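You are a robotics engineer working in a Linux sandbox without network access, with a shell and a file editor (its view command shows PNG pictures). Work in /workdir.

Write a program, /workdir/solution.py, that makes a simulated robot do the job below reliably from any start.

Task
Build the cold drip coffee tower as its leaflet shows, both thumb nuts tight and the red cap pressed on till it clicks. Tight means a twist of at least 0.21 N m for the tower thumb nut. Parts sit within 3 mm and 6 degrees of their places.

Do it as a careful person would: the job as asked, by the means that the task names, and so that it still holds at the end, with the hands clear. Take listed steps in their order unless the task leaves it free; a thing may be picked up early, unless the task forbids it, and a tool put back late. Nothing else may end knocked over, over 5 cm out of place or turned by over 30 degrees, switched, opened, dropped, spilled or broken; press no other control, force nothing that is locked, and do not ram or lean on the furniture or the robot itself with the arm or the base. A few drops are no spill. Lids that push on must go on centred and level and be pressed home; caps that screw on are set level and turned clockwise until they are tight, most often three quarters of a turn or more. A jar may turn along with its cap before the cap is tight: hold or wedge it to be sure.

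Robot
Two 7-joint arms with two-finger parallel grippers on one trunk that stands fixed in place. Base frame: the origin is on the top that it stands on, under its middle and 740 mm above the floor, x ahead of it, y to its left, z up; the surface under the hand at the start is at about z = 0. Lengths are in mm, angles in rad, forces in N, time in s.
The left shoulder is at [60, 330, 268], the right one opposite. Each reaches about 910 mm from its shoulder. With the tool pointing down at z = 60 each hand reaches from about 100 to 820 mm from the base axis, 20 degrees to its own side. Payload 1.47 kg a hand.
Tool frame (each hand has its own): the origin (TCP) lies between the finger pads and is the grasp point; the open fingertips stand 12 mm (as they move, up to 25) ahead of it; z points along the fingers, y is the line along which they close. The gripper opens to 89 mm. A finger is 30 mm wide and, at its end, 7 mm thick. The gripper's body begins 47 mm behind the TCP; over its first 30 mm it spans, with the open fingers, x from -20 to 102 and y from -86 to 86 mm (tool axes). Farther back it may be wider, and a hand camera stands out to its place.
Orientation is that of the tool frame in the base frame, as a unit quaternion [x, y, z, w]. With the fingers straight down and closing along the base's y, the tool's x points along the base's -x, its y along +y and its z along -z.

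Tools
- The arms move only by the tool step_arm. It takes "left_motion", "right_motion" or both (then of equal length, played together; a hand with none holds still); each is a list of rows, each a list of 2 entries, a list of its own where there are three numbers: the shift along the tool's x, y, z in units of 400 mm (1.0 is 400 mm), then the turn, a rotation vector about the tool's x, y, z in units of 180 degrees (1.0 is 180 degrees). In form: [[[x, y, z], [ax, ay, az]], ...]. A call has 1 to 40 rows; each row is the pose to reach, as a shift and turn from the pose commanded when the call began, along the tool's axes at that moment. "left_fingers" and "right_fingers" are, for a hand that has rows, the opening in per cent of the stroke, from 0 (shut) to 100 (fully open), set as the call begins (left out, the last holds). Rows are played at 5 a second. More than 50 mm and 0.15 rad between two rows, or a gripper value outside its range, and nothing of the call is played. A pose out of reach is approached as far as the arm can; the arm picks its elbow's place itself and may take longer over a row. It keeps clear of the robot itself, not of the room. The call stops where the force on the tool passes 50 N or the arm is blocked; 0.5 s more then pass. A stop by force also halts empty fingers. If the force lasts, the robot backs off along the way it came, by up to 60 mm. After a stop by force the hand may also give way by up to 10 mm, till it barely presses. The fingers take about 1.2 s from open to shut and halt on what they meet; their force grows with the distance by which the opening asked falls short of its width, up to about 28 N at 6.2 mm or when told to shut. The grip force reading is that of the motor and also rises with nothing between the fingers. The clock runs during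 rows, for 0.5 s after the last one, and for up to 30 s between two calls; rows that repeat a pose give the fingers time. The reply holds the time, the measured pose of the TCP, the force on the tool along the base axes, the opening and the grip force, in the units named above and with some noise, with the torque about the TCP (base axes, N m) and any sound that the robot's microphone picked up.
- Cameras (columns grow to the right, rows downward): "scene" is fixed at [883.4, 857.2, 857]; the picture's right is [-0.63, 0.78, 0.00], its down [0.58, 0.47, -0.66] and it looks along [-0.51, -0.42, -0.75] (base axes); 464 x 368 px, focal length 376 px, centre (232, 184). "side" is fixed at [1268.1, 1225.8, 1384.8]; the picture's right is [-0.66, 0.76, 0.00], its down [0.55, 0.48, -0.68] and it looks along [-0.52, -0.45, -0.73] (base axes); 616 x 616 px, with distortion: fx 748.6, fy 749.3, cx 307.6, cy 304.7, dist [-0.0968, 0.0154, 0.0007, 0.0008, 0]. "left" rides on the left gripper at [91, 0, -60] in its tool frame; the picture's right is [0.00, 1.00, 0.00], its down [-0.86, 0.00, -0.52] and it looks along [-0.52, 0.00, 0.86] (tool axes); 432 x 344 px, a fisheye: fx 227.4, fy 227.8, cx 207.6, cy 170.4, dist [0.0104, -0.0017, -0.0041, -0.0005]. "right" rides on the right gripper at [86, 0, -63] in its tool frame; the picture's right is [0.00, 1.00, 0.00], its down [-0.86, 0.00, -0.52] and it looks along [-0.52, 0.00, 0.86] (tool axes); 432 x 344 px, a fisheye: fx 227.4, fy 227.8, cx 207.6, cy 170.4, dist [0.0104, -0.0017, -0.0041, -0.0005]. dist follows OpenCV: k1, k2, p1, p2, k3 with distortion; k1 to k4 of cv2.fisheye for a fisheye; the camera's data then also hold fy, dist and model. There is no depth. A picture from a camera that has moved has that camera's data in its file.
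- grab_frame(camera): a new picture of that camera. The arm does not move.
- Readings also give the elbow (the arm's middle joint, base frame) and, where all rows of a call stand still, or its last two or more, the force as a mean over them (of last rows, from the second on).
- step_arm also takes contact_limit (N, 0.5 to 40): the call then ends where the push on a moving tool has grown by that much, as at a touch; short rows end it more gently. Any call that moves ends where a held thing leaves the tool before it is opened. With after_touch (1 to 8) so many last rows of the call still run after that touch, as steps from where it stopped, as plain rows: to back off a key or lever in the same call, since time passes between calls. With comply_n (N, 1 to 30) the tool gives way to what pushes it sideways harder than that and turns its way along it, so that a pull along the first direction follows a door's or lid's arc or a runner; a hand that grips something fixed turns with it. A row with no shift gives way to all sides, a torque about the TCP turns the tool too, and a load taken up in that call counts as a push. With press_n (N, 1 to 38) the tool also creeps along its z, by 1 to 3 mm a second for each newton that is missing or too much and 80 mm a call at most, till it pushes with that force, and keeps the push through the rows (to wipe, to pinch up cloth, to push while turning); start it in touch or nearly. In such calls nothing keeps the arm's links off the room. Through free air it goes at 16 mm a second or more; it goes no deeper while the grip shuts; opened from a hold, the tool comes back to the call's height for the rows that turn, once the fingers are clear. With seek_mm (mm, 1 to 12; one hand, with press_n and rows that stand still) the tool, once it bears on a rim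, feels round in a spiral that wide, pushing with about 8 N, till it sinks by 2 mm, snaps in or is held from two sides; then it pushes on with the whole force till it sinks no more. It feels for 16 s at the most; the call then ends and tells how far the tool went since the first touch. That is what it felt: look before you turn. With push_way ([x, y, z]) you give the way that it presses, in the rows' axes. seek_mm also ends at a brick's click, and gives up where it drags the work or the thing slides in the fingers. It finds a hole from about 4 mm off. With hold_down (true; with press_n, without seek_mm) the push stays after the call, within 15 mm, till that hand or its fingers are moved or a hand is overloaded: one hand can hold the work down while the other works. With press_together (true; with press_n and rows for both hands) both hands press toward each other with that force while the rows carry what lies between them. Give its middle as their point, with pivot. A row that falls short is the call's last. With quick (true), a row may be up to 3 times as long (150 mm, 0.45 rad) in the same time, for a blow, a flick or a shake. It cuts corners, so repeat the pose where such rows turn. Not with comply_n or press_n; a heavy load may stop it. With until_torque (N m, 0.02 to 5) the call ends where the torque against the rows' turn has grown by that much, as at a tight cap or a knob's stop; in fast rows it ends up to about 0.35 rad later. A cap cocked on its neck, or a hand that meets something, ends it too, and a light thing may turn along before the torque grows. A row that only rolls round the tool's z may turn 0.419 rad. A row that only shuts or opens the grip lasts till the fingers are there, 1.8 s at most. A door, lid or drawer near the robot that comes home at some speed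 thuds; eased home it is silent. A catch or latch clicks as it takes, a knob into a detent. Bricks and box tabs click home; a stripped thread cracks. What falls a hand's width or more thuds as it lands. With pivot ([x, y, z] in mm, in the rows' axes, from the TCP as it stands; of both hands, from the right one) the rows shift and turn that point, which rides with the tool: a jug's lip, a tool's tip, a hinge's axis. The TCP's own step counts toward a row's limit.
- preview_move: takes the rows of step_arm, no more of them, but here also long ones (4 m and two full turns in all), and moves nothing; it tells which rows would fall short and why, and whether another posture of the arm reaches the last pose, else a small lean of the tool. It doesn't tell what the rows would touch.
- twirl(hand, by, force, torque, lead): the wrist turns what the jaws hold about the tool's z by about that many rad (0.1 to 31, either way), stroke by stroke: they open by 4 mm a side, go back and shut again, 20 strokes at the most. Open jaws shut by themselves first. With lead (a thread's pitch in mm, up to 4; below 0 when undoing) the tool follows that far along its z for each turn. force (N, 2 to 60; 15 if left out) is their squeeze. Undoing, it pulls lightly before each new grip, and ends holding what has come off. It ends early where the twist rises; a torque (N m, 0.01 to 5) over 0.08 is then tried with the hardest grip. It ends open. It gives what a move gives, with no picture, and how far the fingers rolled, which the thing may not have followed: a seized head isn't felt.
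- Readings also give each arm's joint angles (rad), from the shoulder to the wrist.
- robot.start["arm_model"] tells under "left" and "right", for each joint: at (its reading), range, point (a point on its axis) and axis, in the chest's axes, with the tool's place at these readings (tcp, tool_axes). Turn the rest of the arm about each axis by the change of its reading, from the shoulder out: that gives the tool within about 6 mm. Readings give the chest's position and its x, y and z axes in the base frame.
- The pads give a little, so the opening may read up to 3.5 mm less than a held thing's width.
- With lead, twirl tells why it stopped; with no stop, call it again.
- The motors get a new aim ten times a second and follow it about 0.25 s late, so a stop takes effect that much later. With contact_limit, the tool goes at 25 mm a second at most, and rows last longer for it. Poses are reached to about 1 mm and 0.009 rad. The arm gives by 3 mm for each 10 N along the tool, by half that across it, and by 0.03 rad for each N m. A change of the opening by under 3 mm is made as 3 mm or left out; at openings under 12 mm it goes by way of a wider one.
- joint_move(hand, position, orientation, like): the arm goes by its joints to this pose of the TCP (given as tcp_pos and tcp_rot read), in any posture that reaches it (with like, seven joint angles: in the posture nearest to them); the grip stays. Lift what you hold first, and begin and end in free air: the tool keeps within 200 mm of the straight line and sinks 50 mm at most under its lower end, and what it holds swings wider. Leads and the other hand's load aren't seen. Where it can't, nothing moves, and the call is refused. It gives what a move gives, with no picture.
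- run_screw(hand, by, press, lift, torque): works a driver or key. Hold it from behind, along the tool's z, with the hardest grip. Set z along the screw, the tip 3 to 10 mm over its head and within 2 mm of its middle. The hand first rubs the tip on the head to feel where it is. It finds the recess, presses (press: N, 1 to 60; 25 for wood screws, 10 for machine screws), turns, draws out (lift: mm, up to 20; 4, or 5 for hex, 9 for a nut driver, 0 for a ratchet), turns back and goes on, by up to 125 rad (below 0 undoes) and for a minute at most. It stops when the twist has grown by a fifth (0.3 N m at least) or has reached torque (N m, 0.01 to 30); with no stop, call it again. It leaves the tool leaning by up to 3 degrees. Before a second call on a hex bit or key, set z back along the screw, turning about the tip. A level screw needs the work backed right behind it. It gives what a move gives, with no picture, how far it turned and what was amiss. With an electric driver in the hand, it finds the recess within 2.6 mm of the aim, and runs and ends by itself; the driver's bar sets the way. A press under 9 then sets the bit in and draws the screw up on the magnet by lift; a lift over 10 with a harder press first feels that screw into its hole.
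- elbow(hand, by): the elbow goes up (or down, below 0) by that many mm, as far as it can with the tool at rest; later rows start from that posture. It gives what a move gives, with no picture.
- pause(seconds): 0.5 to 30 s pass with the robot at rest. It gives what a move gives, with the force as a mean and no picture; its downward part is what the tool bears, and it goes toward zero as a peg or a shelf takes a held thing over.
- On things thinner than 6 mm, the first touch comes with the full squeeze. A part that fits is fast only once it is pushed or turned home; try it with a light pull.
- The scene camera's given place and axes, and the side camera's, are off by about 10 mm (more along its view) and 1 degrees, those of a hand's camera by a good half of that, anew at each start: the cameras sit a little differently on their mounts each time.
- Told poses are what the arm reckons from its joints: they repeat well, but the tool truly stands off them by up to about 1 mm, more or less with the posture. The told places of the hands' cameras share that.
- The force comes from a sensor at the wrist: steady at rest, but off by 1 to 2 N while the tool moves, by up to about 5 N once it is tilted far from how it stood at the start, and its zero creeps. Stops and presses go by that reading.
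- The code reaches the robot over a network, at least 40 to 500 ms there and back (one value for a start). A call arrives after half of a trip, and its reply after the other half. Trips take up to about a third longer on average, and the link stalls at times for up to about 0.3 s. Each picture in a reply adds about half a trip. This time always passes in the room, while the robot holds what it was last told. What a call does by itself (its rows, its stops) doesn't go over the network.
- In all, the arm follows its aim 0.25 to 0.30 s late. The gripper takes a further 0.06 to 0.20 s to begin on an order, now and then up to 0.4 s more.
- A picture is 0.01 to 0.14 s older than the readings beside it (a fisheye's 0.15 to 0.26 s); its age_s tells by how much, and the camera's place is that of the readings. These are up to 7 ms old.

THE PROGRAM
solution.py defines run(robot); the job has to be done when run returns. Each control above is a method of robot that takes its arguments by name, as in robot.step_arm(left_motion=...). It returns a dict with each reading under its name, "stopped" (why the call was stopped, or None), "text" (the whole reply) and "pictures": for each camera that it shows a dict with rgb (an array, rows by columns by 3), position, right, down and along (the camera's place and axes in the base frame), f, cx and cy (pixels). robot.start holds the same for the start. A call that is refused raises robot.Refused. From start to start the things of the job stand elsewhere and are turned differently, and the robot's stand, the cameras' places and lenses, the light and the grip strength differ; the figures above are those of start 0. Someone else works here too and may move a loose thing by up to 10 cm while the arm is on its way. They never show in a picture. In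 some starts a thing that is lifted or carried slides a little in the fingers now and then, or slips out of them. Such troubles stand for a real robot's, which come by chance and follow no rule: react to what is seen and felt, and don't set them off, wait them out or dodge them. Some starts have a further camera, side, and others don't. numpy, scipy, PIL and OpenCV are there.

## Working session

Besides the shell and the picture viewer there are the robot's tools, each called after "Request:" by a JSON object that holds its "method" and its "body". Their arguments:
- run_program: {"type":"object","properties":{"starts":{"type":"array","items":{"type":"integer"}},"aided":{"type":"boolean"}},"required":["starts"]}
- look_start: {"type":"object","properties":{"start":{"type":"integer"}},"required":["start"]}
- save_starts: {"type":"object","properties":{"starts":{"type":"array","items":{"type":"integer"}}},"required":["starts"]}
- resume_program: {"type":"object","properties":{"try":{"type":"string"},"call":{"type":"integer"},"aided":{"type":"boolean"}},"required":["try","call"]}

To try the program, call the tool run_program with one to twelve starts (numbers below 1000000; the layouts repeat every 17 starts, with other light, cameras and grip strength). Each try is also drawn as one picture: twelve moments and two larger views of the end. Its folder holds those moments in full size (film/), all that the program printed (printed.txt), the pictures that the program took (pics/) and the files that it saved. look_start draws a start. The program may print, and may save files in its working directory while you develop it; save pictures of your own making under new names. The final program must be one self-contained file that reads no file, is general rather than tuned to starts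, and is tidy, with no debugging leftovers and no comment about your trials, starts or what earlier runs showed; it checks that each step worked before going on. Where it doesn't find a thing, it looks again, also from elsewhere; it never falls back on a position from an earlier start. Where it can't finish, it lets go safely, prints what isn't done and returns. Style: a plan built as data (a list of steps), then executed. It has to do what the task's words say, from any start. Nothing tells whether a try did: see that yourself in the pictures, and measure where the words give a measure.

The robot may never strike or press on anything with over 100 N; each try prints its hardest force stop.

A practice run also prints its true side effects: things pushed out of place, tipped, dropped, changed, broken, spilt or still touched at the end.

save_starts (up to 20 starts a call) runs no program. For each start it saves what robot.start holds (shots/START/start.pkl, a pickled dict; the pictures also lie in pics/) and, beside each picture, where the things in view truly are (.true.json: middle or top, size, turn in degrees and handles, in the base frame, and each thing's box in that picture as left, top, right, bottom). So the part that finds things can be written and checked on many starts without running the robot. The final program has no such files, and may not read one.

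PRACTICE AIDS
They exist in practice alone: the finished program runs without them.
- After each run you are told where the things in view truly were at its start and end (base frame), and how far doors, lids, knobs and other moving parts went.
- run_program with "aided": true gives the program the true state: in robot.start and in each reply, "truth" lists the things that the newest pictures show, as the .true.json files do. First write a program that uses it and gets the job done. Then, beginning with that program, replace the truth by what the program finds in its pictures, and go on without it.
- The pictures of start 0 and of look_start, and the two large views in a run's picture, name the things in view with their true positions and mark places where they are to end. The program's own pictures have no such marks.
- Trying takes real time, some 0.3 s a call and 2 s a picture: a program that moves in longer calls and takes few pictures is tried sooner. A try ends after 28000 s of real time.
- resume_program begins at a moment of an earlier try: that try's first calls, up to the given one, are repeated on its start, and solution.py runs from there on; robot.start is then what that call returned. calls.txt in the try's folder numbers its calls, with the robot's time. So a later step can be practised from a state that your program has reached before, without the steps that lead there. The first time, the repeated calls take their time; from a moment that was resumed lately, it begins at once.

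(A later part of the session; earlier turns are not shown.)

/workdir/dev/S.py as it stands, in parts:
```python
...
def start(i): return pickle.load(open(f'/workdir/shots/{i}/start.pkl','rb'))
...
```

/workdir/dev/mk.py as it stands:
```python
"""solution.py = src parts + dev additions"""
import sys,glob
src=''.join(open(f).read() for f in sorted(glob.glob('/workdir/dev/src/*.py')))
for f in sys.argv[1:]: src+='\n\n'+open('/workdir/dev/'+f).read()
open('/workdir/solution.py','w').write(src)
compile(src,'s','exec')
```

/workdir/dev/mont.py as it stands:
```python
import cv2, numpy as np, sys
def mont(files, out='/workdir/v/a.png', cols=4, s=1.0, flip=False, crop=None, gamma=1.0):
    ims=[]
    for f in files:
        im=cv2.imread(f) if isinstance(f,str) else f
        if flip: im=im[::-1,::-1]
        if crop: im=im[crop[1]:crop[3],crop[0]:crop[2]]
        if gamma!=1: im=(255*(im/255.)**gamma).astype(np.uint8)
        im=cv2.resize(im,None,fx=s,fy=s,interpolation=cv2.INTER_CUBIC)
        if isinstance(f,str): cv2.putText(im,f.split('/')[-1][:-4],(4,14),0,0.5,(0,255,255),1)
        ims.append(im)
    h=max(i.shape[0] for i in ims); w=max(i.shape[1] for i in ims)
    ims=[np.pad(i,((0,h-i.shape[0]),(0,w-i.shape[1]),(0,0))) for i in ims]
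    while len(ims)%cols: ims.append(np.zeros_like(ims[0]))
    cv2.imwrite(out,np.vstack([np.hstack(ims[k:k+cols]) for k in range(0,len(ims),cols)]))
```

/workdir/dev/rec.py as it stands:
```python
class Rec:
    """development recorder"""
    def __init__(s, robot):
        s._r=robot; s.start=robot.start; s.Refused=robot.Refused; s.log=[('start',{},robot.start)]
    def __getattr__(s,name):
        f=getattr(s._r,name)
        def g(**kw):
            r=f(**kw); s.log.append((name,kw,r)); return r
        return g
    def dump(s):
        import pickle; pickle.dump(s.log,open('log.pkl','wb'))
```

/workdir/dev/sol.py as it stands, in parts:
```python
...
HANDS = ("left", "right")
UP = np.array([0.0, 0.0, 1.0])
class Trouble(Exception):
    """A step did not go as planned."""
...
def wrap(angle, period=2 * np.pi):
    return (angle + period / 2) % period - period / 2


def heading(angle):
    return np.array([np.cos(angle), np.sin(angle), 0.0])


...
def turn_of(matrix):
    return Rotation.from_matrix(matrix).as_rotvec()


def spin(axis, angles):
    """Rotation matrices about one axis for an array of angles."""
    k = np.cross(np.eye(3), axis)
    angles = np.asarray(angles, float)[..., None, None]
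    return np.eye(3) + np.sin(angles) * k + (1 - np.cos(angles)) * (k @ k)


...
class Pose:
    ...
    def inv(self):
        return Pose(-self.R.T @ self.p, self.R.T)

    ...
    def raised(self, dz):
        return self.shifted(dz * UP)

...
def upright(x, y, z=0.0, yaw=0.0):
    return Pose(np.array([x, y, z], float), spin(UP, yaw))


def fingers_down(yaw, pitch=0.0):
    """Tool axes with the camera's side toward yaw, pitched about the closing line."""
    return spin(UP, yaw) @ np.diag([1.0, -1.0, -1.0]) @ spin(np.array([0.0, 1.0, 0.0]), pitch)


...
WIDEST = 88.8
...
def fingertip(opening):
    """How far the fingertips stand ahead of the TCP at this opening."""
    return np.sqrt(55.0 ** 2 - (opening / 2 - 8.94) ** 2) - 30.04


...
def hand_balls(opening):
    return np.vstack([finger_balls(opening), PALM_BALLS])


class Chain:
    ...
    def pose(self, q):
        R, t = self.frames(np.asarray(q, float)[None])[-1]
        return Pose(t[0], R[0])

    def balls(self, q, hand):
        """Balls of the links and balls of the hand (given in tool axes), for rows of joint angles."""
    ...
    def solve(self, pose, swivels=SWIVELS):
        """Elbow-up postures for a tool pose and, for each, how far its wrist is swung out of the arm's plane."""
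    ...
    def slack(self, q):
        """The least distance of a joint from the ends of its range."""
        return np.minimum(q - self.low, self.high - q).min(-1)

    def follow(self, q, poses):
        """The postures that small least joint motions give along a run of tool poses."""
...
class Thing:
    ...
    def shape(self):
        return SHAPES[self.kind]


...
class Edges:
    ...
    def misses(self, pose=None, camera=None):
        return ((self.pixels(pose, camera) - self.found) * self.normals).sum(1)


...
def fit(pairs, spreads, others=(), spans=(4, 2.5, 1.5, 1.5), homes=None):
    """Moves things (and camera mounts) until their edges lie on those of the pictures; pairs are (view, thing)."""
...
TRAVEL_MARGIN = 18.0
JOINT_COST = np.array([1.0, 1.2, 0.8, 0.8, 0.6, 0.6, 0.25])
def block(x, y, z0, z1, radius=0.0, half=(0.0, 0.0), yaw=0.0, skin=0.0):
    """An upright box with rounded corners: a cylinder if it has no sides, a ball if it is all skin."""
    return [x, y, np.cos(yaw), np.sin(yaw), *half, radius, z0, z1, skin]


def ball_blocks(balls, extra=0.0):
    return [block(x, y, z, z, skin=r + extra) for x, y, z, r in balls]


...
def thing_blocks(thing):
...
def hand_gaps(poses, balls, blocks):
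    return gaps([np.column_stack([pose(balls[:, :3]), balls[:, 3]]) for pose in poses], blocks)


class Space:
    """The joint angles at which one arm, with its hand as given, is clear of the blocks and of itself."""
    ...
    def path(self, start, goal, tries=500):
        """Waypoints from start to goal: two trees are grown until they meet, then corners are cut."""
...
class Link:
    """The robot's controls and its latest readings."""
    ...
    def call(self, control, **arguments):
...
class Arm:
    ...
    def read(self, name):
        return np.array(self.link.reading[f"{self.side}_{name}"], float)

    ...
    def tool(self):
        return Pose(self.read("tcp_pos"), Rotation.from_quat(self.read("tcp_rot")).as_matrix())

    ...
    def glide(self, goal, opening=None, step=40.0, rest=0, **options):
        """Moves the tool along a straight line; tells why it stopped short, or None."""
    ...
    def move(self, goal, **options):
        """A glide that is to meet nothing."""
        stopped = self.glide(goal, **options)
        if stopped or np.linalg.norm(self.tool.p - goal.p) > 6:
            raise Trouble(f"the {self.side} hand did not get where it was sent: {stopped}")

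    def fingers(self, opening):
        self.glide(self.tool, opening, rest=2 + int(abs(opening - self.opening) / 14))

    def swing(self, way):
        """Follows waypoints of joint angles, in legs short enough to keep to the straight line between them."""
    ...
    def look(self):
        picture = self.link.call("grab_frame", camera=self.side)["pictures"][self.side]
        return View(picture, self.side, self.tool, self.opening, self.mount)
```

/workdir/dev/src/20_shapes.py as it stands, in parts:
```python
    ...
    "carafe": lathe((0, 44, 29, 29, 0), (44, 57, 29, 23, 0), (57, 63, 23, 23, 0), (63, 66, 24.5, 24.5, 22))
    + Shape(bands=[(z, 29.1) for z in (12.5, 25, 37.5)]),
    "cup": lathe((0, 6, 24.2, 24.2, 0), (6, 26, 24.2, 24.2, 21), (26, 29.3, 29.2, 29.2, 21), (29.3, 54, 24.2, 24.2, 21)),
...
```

```bash
cd /workdir/dev; sed -i 's/(12.5, 25, 37.5)/(13, 25.3, 37.5)/' src/20_shapes.py; cat > src/55_bench.py <<'E'
# ---------------------------------------------------------------- the bench: where things are and how a hand gets there

LOOSE_TOP = 92.0
TABLE = block(0, 0, -100, 0, half=(3000, 3000))
TRUNK = [block(0, 0, 0, 60, 55), block(-35, 0, 60, 135, 10, (70, 45))] + [
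    block(22 - 0.245 * z, 0, z, z, skin=32) for z in range(140, 1000, 30)]


class Bench:
    def __init__(self, robot):
        self.link = Link(robot)
        self.arms = [Arm(self.link, side) for side in HANDS]
        self.things, self.fixtures = [], []

    def other(self, arm):
        return self.arms[arm is self.arms[0]]

    def blocks(self, arm, without=()):
        """All that an arm is to keep clear of, but for the table."""
        other = self.other(arm)
        x, y, z = other.chain.shoulder
        links, hand = other.chain.balls(other.q[None], other.hand())
        blocks = TRUNK + self.fixtures + [block(x, y, 0, z, 64)]
        blocks += ball_blocks(links[0], 15) + ball_blocks(hand[0][hand[0, :, 3] > 6], 25)
        for thing in self.things:
            if thing not in without and thing is not arm.load and thing is not other.load:
                blocks += thing_blocks(thing)
        return blocks

    def travel_blocks(self, arm):
        """Travel goes over the height of the loose parts, wherever these may be."""
        return self.blocks(arm) + [block(0, 0, -100, LOOSE_TOP, half=(3000, 3000))]

    def headroom(self, pose, hand, blocks):
        """How far a hand has to rise from a pose to be free to travel."""
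        rises = np.arange(0, 420, 10.0)
        free = hand_gaps([pose.raised(dz) for dz in rises], hand, blocks) >= TRAVEL_MARGIN + 3
        return rises[free.argmax()] if free.any() else None

    def rise(self, arm):
        dz = self.headroom(arm.tool, arm.hand(), self.travel_blocks(arm))
        if dz:
            arm.move(arm.tool.raised(dz))

    def travel(self, arm, q):
        way = Space(arm.chain, arm.hand(), self.travel_blocks(arm)).path(arm.q, q)
        if way is None:
            raise Trouble(f"no free path for the {arm.side} arm")
        arm.swing(way)

    def approaches(self, arm, goals, bare, laden, without=(), least=2.5):
        """Ways to come straight down to one of the goals, the best first: (posture above it, goal).

        goals: (cost, tool pose). bare: the hand's balls near the goal. laden: those with the part that it carries.
        """
        blocks, high = self.blocks(arm, without), self.travel_blocks(arm)
        low_space, high_space = Space(arm.chain, bare, blocks, least), Space(arm.chain, laden, high)
        options = []
        for cost, goal in goals:
            gap = hand_gaps([goal.raised(dz) for dz in range(0, 240, 12)], bare, blocks).min()
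            if gap < least or hand_gaps([goal], bare, [TABLE])[0] < 1:
                continue
            dz = self.headroom(goal, laden, high)
            if dz is None:
                continue
            postures, swivels = arm.chain.solve(goal.raised(dz))
            if len(postures):
                spare = high_space.spare(postures)
                costs = (cost + 8 / gap + 0.5 * np.abs(swivels) + 0.1 * np.abs(postures - arm.q) @ JOINT_COST
                         + 0.1 / (arm.chain.slack(postures) + 0.05) + 1.5 / (np.maximum(spare, 0) + 3))
                options += [(c, q, goal, dz) for c, q, s in zip(costs, postures, spare) if s >= 0]
        for _, q, goal, dz in sorted(options, key=lambda option: option[0])[:150]:
            down = arm.chain.follow(q, [goal.raised(z) for z in np.linspace(dz, -4, int(dz / 30) + 2)])
            if down is not None and arm.chain.slack(down).min() > 0.07 and low_space.spare(down).min() > -6:
                yield q, goal


E
cat > probe_build.py <<'E'
@dataclass(frozen=True)
class Grip:
    width: float
    tips: float
GRIPS = {"carafe": Grip(58, 26), "shelf": Grip(74, 3), "cup": Grip(48.4, 33), "sieve": Grip(11.2, 51), "spreader": Grip(52, 6.5),
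 "sleeve": Grip(22, 52), "nut": Grip(30, 6.5), "jar": Grip(58.4, 40), "valve": Grip(7.8, 67), "lid": Grip(58, 8.5), "cap": Grip(21.4, 4)}
PLAN=[("carafe",0,20,23),("shelf",0,100,212),("cup",0,86,112),("sieve",0,92,140),("spreader",0,135,156),("sleeve",-70,112,212),("sleeve",70,112,212),
 ("shelf",0,178,212),("nut",-70,190,212),("nut",70,190,212),("jar",0,172,190),("valve",0,175,240),("lid",0,233,263),("cap",0,252,263)]
YAWS=np.radians(np.arange(0,360,10))
def run(robot):
    robot=Rec(robot)
    try: go(robot)
    finally: robot.dump()
def tru(robot,kind,near):
    T=[r for n,k,r in robot.log if 'truth' in r][-1]['truth']
    T=[t for t in T if t['name'].endswith(kind)]
    if not T: return None
    t=min(T,key=lambda t:np.linalg.norm(np.array(t['centre'])-near)); return t['centre'][:2],t['foot_top_z'],t['yaw'],t['tilt']
def go(robot):
    np.set_printoptions(precision=2, suppress=True, linewidth=200)
    B=Bench(robot); L,R=B.arms; link=B.link
    def say(tag,a=L):
        r=link.reading; print('   ',tag,'t',r['time_s'],'p',a.tool.p,'F',a.read('contact_force'),'M',a.read('moment'),'open',a.opening,a.read('gripper_force'),'|',r['stopped'],'|',[l for l in r['text'].split('\n') if not l.startswith(('left_','right_','chest','time_s','right j','left j'))],flush=True)
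    B.things=[Thing(t['name'].split()[-1],upright(*t['centre'][:2],0,np.radians(t['yaw']))) for t in robot.start['truth'] if 'leaflet' not in t['name']]
    B.fixtures=[block(-230-500,0,0,2000,half=(500,3000)),block(60,660,0,265,half=(230,130),yaw=1.6)]
    base=[t for t in B.things if t.kind=='base'][0]; placed=[base]
    for a in B.arms: a.move(Pose(np.array([*a.tool.p[:2],400.]),a.tool.R))
    def goto(a,pose):
        q,s=a.chain.solve(pose); sp=Space(a.chain,a.hand(),B.travel_blocks(a)).spare(q)
        B.travel(a,q[np.argmin(np.abs(s)+0.1*np.abs(q-a.q)@JOINT_COST+100*(sp<0))])
    goto(R,Pose(np.array([330,-480,420.]),fingers_down(0)))
    V=[]
    for yaw in (2.4,0.8,-0.8,-2.4):
        goto(L,Pose(base.pose.p+[0,0,270]+10*heading(yaw),fingers_down(yaw))); link.call('pause',seconds=0.5); V.append(L.look())
    good=[t for t in B.things if t.kind in ('base','shelf','nut','lid','cap','spreader','sleeve')]
    sp={t:np.array([1,1,0,0,0,0.02*(t.kind in('shelf','base'))]) for t in good}; sp[L.mount]=np.array([5,5,5,.01,.01,.01])
    E=fit([(v,t) for v in V for t in good],sp,B.things,spans=(8,6,4,2.5,1.5,1.5))
    print('mount',L.mount.pose.p,np.degrees(turn_of(L.mount.pose.R)),'base',base.pose.p,np.degrees(base.pose.yaw),np.median(np.abs(np.concatenate([e.misses() for e in E]))))
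    for kind,x,seat,entry in PLAN:
        g=GRIPS[kind]; part=[t for t in B.things if t.kind==kind and t not in placed][0]
        print('==',kind,part.pose.p,'call',len(robot.log),flush=True)
        wide=min(WIDEST,g.width+22); zt=g.tips+fingertip(g.width)
        free=np.array([30,30,0,0,0,0.3*(kind=='shelf')])
        offs=np.radians([40,-40,140,-140]) if kind=='shelf' else YAWS
        goals=[(0,Pose(part.pose.p+zt*UP,fingers_down(part.pose.yaw+o))) for o in offs]
        q,goal=next(B.approaches(L,goals,hand_balls(wide),hand_balls(wide),[part]))
        B.travel(L,q)
        for k in range(4):
            top=max(t[2] for t in part.shape.tubes)
            goal=Pose(part.pose.p+zt*UP,goal.R)
            L.move(goal.raised(top-g.tips+15),opening=wide,rest=3)
            v=L.look(); tt=tru(robot,kind,part.pose.p)
            if np.linalg.norm(tt[0]-part.pose.p[:2])<6: break
            print('MOVED',tt); part.pose=upright(*tt[0],0,np.radians(tt[2])); B.rise(L); L.move(Pose(np.array([*part.pose.p[:2],L.tool.p[2]]),L.tool.R))
        fit([(v,part)],{part:free},B.things); print('    seen',part.pose.p,np.degrees(part.pose.yaw),'truth',tt)
        goal=Pose(part.pose.p+zt*UP,goal.R)
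        L.move(goal,step=15,rest=1); L.fingers(0); say('shut')
        v=L.look(); fit([(v,part)],{part:free},B.things); L.load,L.hold=part,L.tool.inv()@part.pose
        print('    hold',L.hold.p,'truth',tru(robot,kind,part.pose.p))
        L.move(L.tool.raised(10),step=10); B.rise(L); say('lifted')
        # place
        rel=g.width+8 if kind!='shelf' else 84
        def target():
            return base.pose@upright(x,0,seat)
        def tool_for(yaw):
            t=target(); 
            if kind=='shelf': return Pose(t.p,spin(UP,t.yaw+yaw))@L.hold.inv()
            Rt=fingers_down(t.yaw+yaw); return Pose(t.p-Rt@L.hold.p,Rt)
        yaws=[0,np.pi] if kind=='shelf' else YAWS
        goals=[(0,tool_for(y)) for y in yaws]
        q,goal=next(B.approaches(L,goals,hand_balls(rel),L.hand()))
        yaw=[y for y,(c,gl) in zip(yaws,goals) if gl is goal][0]
        B.travel(L,q); print('    yaw on tower',np.degrees(wrap(np.arctan2(goal.R[1,0],goal.R[0,0])-base.pose.yaw)),'q',L.q)
        L.move(tool_for(yaw).raised(entry-seat+12),rest=2); say('over')
        v=L.look(); b0=base.pose; p0=part.pose
        fit([(v,base)],{base:np.array([3,3,0.5,0,0,0.03])},B.things)
        fit([(v,part)],{part:np.array([2,2,1,0.03,0.03,0.03*(kind=='shelf')])},B.things)
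        d=L.tool.R.T@(part.pose.p-p0.p)
        print('    base',base.pose.p,np.degrees(base.pose.yaw),'moved',base.pose.p-b0.p,'truth',tru(robot,'base',base.pose.p)); print('    in hand change',d,np.degrees(L.tool.R.T@turn_of(part.pose.R@p0.R.T)),'truth',tru(robot,kind,part.pose.p))
        base.pose=upright(*base.pose.p[:2],0,base.pose.yaw)
        L.move(tool_for(yaw).raised(entry-seat+4),step=5,rest=1); say('aligned'); print('    miss',L.tool.p-tool_for(yaw).p)
        print('    CALL',len(robot.log))
        st=L.glide(tool_for(yaw).raised(max(entry-seat-10,-4)),step=1.5,contact_limit=4); say('entry')
        if not st and entry-seat>18: st=L.glide(tool_for(yaw).raised(6),step=5,contact_limit=5); say('slide')
        if not st: st=L.glide(tool_for(yaw).raised(-6),step=1,contact_limit=4); say('seat')
        print('    foot',part.pose.p[2],'seat',seat); L.look(); print('    truth',tru(robot,kind,part.pose.p))
        if kind=='nut':
            print('    CALL',len(robot.log))
            for k in range(6):
                link.call('twirl',hand='left',by=31,force=20,torque=0.3,lead=1.5); say('twirl'); L.look(); print('    truth',tru(robot,kind,part.pose.p))
                if link.reading['stopped'] or 'twist' in link.reading['text']: break
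        elif kind=='cap':
            print('    CALL',len(robot.log))
            L.glide(L.tool,rest=12,press_n=25); say('press'); L.look(); print('    truth',tru(robot,kind,part.pose.p))
        elif part.pose.p[2]>seat+8:
            L.glide(L.tool,rest=8,press_n=6,seek_mm=4); say('seek'); L.look(); print('    truth',tru(robot,kind,part.pose.p))
            st=L.glide(L.tool.raised(seat-part.pose.p[2]-4),step=3,contact_limit=5); say('seat'); print('    foot',part.pose.p[2],'seat',seat)
        L.load=None; L.fingers(rel); part.pose=target(); placed.append(part); say('open')
        L.move(L.tool.raised(25),step=10,rest=1); L.look(); print('    END truth',tru(robot,kind,part.pose.p),'want',part.pose.p); B.rise(L)
        robot.dump()
E
python mk.py rec.py probe_build.py
```

```text
(no output)
```

Request:
{"method": "run_program", "body": {"starts": [13], "aided": true}}

```text
start 13: the program crashed; ended at 112 s after 79 calls; force stops 1, the hardest at 57 N; side effects: ct cup is still touched; picture: runs/007_start13/film.png
truly, at the start (base frame, mm): drip tower base middle [406.0, 297.0, 106.0], turned -90.0 degrees; amber carafe middle [394.0, -118.0, 33.0], turned 157.0 degrees; tower shelf middle [195.0, 49.0, 6.0], turned -116.0 degrees; white filter cup middle [476.0, 131.0, 27.0], turned 8.0 degrees; stemmed sieve middle [340.0, -36.0, 32.0], turned 46.0 degrees; black drip spreader middle [466.0, -5.0, 8.0], turned -61.0 degrees; brass post sleeve middle [288.0, 254.0, 33.0], turned 56.0 degrees; brass post sleeve middle [404.0, 558.0, 33.0], turned 24.0 degrees; tower shelf middle [285.0, 672.0, 6.0], turned -112.0 degrees; clear water jar middle [222.0, 339.0, 34.0], turned -114.0 degrees; drip valve middle [506.0, 464.0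, 44.0], turned -89.0 degrees; wooden jar lid middle [289.0, 496.0, 8.0], turned -56.0 degrees; tower thumb nut middle [506.0, 283.0, 8.0], turned -123.0 degrees; tower thumb nut middle [466.0, 613.0, 8.0], turned 132.0 degrees; red valve cap middle [441.0, 691.0, 8.0], turned -74.0 degrees
truly, at the end (base frame, mm): drip tower base middle [380.0, 297.0, 115.0], turned -90.0 degrees; amber carafe middle [392.0, 297.0, 63.0], turned -173.0 degrees; tower shelf middle [365.0, 298.0, 180.0], turned -90.0 degrees; white filter cup middle [424.0, 290.0, 188.0], turned 35.0 degrees; stemmed sieve middle [340.0, -36.0, 32.0], turned 46.0 degrees; black drip spreader middle [466.0, -5.0, 8.0], turned -61.0 degrees; brass post sleeve middle [288.0, 254.0, 33.0], turned 56.0 degrees; brass post sleeve middle [404.0, 558.0, 33.0], turned 24.0 degrees; tower shelf middle [285.0, 672.0, 6.0], turned -112.0 degrees; clear water jar middle [222.0, 339.0, 34.0], turned -114.0 degrees; drip valve middle [506.0, 464.0, 44.0], turned -89.0 degrees; wooden jar lid middle [289.0, 496.0, 8.0], turned -56.0 degrees; tower thumb nut middle [506.0, 283.0, 8.0], turned -123.0 degrees; tower thumb nut middle [466.0, 613.0, 8.0], turned 132.0 degrees; red valve cap middle [441.0, 691.0, 8.0], turned -74.0 degrees
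6432 seat 100
    truth ([409.0, 296.0], [212.0, 224.0], -90.0, 0)
    seek t 91.2 p [407.2 299.8 223.1] F [ 0.3 -0.1  0.9] M [ 0.02  0.04 -0.04] open 73.2 27.0 | stopped in row 9 (left hand): it sank and bears again, or is held from two sides; the commanded pose is now the measured one | ['the left tool went since the first touch: [-0.8, 1.2, -8.7]', 'stopped in row 9 (left hand): it sank and bears again, or is held from two sides; the commanded pose is now the measured one']
    truth ([408.0, 298.0], [189.0, 230.0], -88.0, 10)
    seat t 92.6 p [407.7 300.  222.4] F [1. 0. 0.] M [-0.01  0.06 -0.07] open 73.2 26.9 | stopped in row 3 (left hand): the force on the tool changed by as much as was asked; the commanded pose now lies on the row's line, as far along as the tool got | ["stopped in row 3 (left hand): the force on the tool changed by as much as was asked; the commanded pose now lies on the row's line, as far along as the tool got"]
    foot 202.5146150598967 seat 100
    open t 94.3 p [407.7 300.  222.3] F [ 0.3 -0.4  0.2] M [0.06 0.04 0.  ] open 84.3 0.0 | None | []
    END truth ([409.0, 299.0], [184.0, 227.0], -88.0, 11) want [406.64 297.37 100.  ]
== cup [476. 131.   0.] call 68
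    seen [475.73 132.19   0.  ] 8.0 truth ([476.0, 131.0], [0.0, 54.0], 8.0, 0)
    shut t 105.0 p [475.3 132.5  55.7] F [-0.1  0.   0.4] M [ 0.01 -0.03  0.  ] open 48.0 27.1 | None | []
    hold [ 0.31  0.79 55.7 ] truth ([475.0, 130.0], [0.0, 54.0], 8.0, 0)
    lifted t 107.8 p [475.8 132.8 186.4] F [ 0.   0.1 -0.5] M [-0.01  0.01  0.  ] open 48.0 27.6 | None | []
    yaw on tower 30.000000000000018 q [ 0.1  -0.39 -0.01  2.47  0.01  1.04 -0.96]
Traceback (most recent call last):
  File "solution.py", line 888, in run
    try: go(robot)
         ~~^^^^^^^
  File "solution.py", line 950, in go
    L.move(tool_for(yaw).raised(entry-seat+12),rest=2); say('over')
    ~~~~~~^^^^^^^^^^^^^^^^^^^^^^^^^^^^^^^^^^^^^^^^^^^^
  File "solution.py", line 762, in move
    raise Trouble(f"the {self.side} hand did not get where it was sent: {stopped}")
<run_path>.Trouble: the left hand did not get where it was sent: stopped in row 3 (left hand): the force on the tool passed its limit at 57 N (the readings are from after the stop); the commanded pose is now the measured one
```

```bash
cd /workdir/dev; cut -c1-260 ../runs/007_start13/printed.txt | head -50; cat > t1.py <<'E'
from mont import mont
import glob
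f=sorted(glob.glob('/workdir/runs/007_start13/pics/*_left.png'))[1:]
print(f); mont(f[:16],cols=4)
E
python t1.py
```

```text
mount [3.49 2.15 6.67] [0.74 0.31 0.58] base [405.95 297.33   0.  ] -90.14851836843347 0.3448772588569779
== carafe [ 394. -118.    0.] call 19
    seen [ 393.43 -116.72    0.  ] 157.0 truth ([394.0, -118.0], [0.0, 66.0], 157.0, 0)
    shut t 37.5 p [ 393.3 -116.4   47.4] F [ 0.  -0.5  0.3] M [0.05 0.   0.  ] open 57.9 26.9 | None | []
    hold [-0.4   0.45 47.41] truth ([393.0, -118.0], [0.0, 66.0], 157.0, 0)
    lifted t 40.1 p [ 392.4 -116.5  167.2] F [ 0.1  0.  -0.7] M [-0.01  0.03 -0.01] open 57.9 27.7 | None | []
    yaw on tower 40.00000000000001 q [ 0.1  -0.34 -0.01  2.56 -0.    0.91 -0.78]
    over t 49.6 p [405.3 297.1  82.4] F [-0.1  0.3 -0.6] M [-0.04 -0.01  0.  ] open 57.6 27.5 | None | []
    base [405.69 297.2   -0.47] -90.2597666638766 moved [-0.26 -0.13 -0.47] truth ([406.0, 297.0], [0.0, 212.0], -90.0, 0)
    in hand change [ 0.29  0.21 -0.79] [-0.21 -0.64 -0.01] truth ([406.0, 296.0], [34.0, 100.0], -174.0, 0)
    aligned t 52.1 p [406.8 297.1  74.2] F [ 0.  -0.1 -0.5] M [ 0.01  0.   -0.01] open 57.6 27.0 | None | []
    miss [ 0.51 -0.08  6.79]
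    CALL 36
    entry t 54.0 p [406.3 297.3  68.5] F [-0.3  0.3  0.6] M [-0.05  0.06 -0.03] open 57.6 27.3 | stopped in row 7 (left hand): the force on the tool changed by as much as was asked; the commanded pose now lies on the row's line, as far along as the tool got | 
    foot 21.094847935027026 seat 20
    truth ([407.0, 296.0], [20.0, 86.0], -175.0, 0)
    open t 55.6 p [406.3 297.3  68.5] F [0.2 0.  0. ] M [ 0.    0.02 -0.02] open 66.0 0.1 | None | []
    END truth ([407.0, 296.0], [20.0, 86.0], -175.0, 0) want [405.69 297.2   20.  ]
== shelf [193.25  48.19   0.  ] call 42
    seen [193.64  49.76   0.  ] -116.12259929317136 truth ([195.0, 49.0], [0.0, 12.0], -116.0, 0)
    shut t 74.2 p [192.5  50.4  19.9] F [-0.1  0.3  0.8] M [-0.05  0.06 -0.02] open 73.5 27.6 | None | []
    hold [ 0.73  1.24 19.91] truth ([193.0, 49.0], [0.0, 12.0], -116.0, 0)
    lifted t 77.0 p [192.4  50.3 150.6] F [-0.1  0.2 -0.1] M [-0.03 -0.02 -0.01] open 73.5 27.6 | None | []
    yaw on tower 39.84671665080549 q [ 0.1  -0.43 -0.01  2.34  0.    1.25 -0.78]
    over t 84.0 p [406.8 299.1 244.1] F [ 0.3 -0.1 -0.1] M [0.02 0.04 0.01] open 73.5 27.1 | None | []
    base [406.64 297.37  -0.23] -90.14202099121883 moved [ 0.95  0.17 -0.23] truth ([406.0, 297.0], [0.0, 212.0], -90.0, 0)
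    in hand change [ 1.08 -0.71 -1.4 ] [ 0.07 -0.37  0.07] truth ([408.0, 297.0], [224.0, 237.0], -90.0, 0)
    aligned t 85.6 p [407.6 299.1 235.8] F [0. 0. 0.] M [ 0.   -0.01  0.  ] open 73.5 27.2 | None | []
    miss [  0.34   0.33 115.9 ]
    CALL 60
    entry t 87.5 p [408.  298.4 231.8] F [-0.2 -0.2  0.8] M [-0.02  0.01  0.  ] open 73.5 27.5 | stopped in row 6 (left hand): the force on the tool changed by as much as was asked; the commanded pose now lies on the row's line, as far along as the tool got | 
    foot 211.90772566676432 seat 100
    truth ([409.0, 296.0], [212.0, 224.0], -90.0, 0)
    seek t 91.2 p [407.2 299.8 223.1] F [ 0.3 -0.1  0.9] M [ 0.02  0.04 -0.04] open 73.2 27.0 | stopped in row 9 (left hand): it sank and bears again, or is held from two sides; the commanded pose is now the measured one | ['the left tool went since the first 
    truth ([408.0, 298.0], [189.0, 230.0], -88.0, 10)
    seat t 92.6 p [407.7 300.  222.4] F [1. 0. 0.] M [-0.01  0.06 -0.07] open 73.2 26.9 | stopped in row 3 (left hand): the force on the tool changed by as much as was asked; the commanded pose now lies on the row's line, as far along as the tool got | ["stopp
    foot 202.5146150598967 seat 100
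    open t 94.3 p [407.7 300.  222.3] F [ 0.3 -0.4  0.2] M [0.06 0.04 0.  ] open 84.3 0.0 | None | []
    END truth ([409.0, 299.0], [184.0, 227.0], -88.0, 11) want [406.64 297.37 100.  ]
== cup [476. 131.   0.] call 68
    seen [475.73 132.19   0.  ] 8.0 truth ([476.0, 131.0], [0.0, 54.0], 8.0, 0)
    shut t 105.0 p [475.3 132.5  55.7] F [-0.1  0.   0.4] M [ 0.01 -0.03  0.  ] open 48.0 27.1 | None | []
    hold [ 0.31  0.79 55.7 ] truth ([475.0, 130.0], [0.0, 54.0], 8.0, 0)
    lifted t 107.8 p [475.8 132.8 186.4] F [ 0.   0.1 -0.5] M [-0.01  0.01  0.  ] open 48.0 27.6 | None | []
    yaw on tower 30.000000000000018 q [ 0.1  -0.39 -0.01  2.47  0.01  1.04 -0.96]
Traceback (most recent call last):
['/workdir/runs/007_start13/pics/011_left.png', '/workdir/runs/007_start13/pics/014_left.png', '/workdir/runs/007_start13/pics/018_left.png', '/workdir/runs/007_start13/pics/022_left.png', '/workdir/runs/007_start13/pics/028_left.png', '/workdir/runs/007_start13/pics/032_left.png', '/workdir/runs/007_start13/pics/042_left.png', '/workdir/runs/007_start13/pics/045_left.png', '/workdir/runs/007_start13/pics/049_left.png', '/workdir/runs/007_start13/pics/059_left.png', '/workdir/runs/007_start13/pics/063_left.png', '/workdir/runs/007_start13/pics/071_left.png', '/workdir/runs/007_start13/pics/075_left.png', '/workdir/runs/007_start13/pics/078_left.png', '/workdir/runs/007_start13/pics/082_left.png', '/workdir/runs/007_start13/pics/087_left.png', '/workdir/runs/007_start13/pics/091_left.png']
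```

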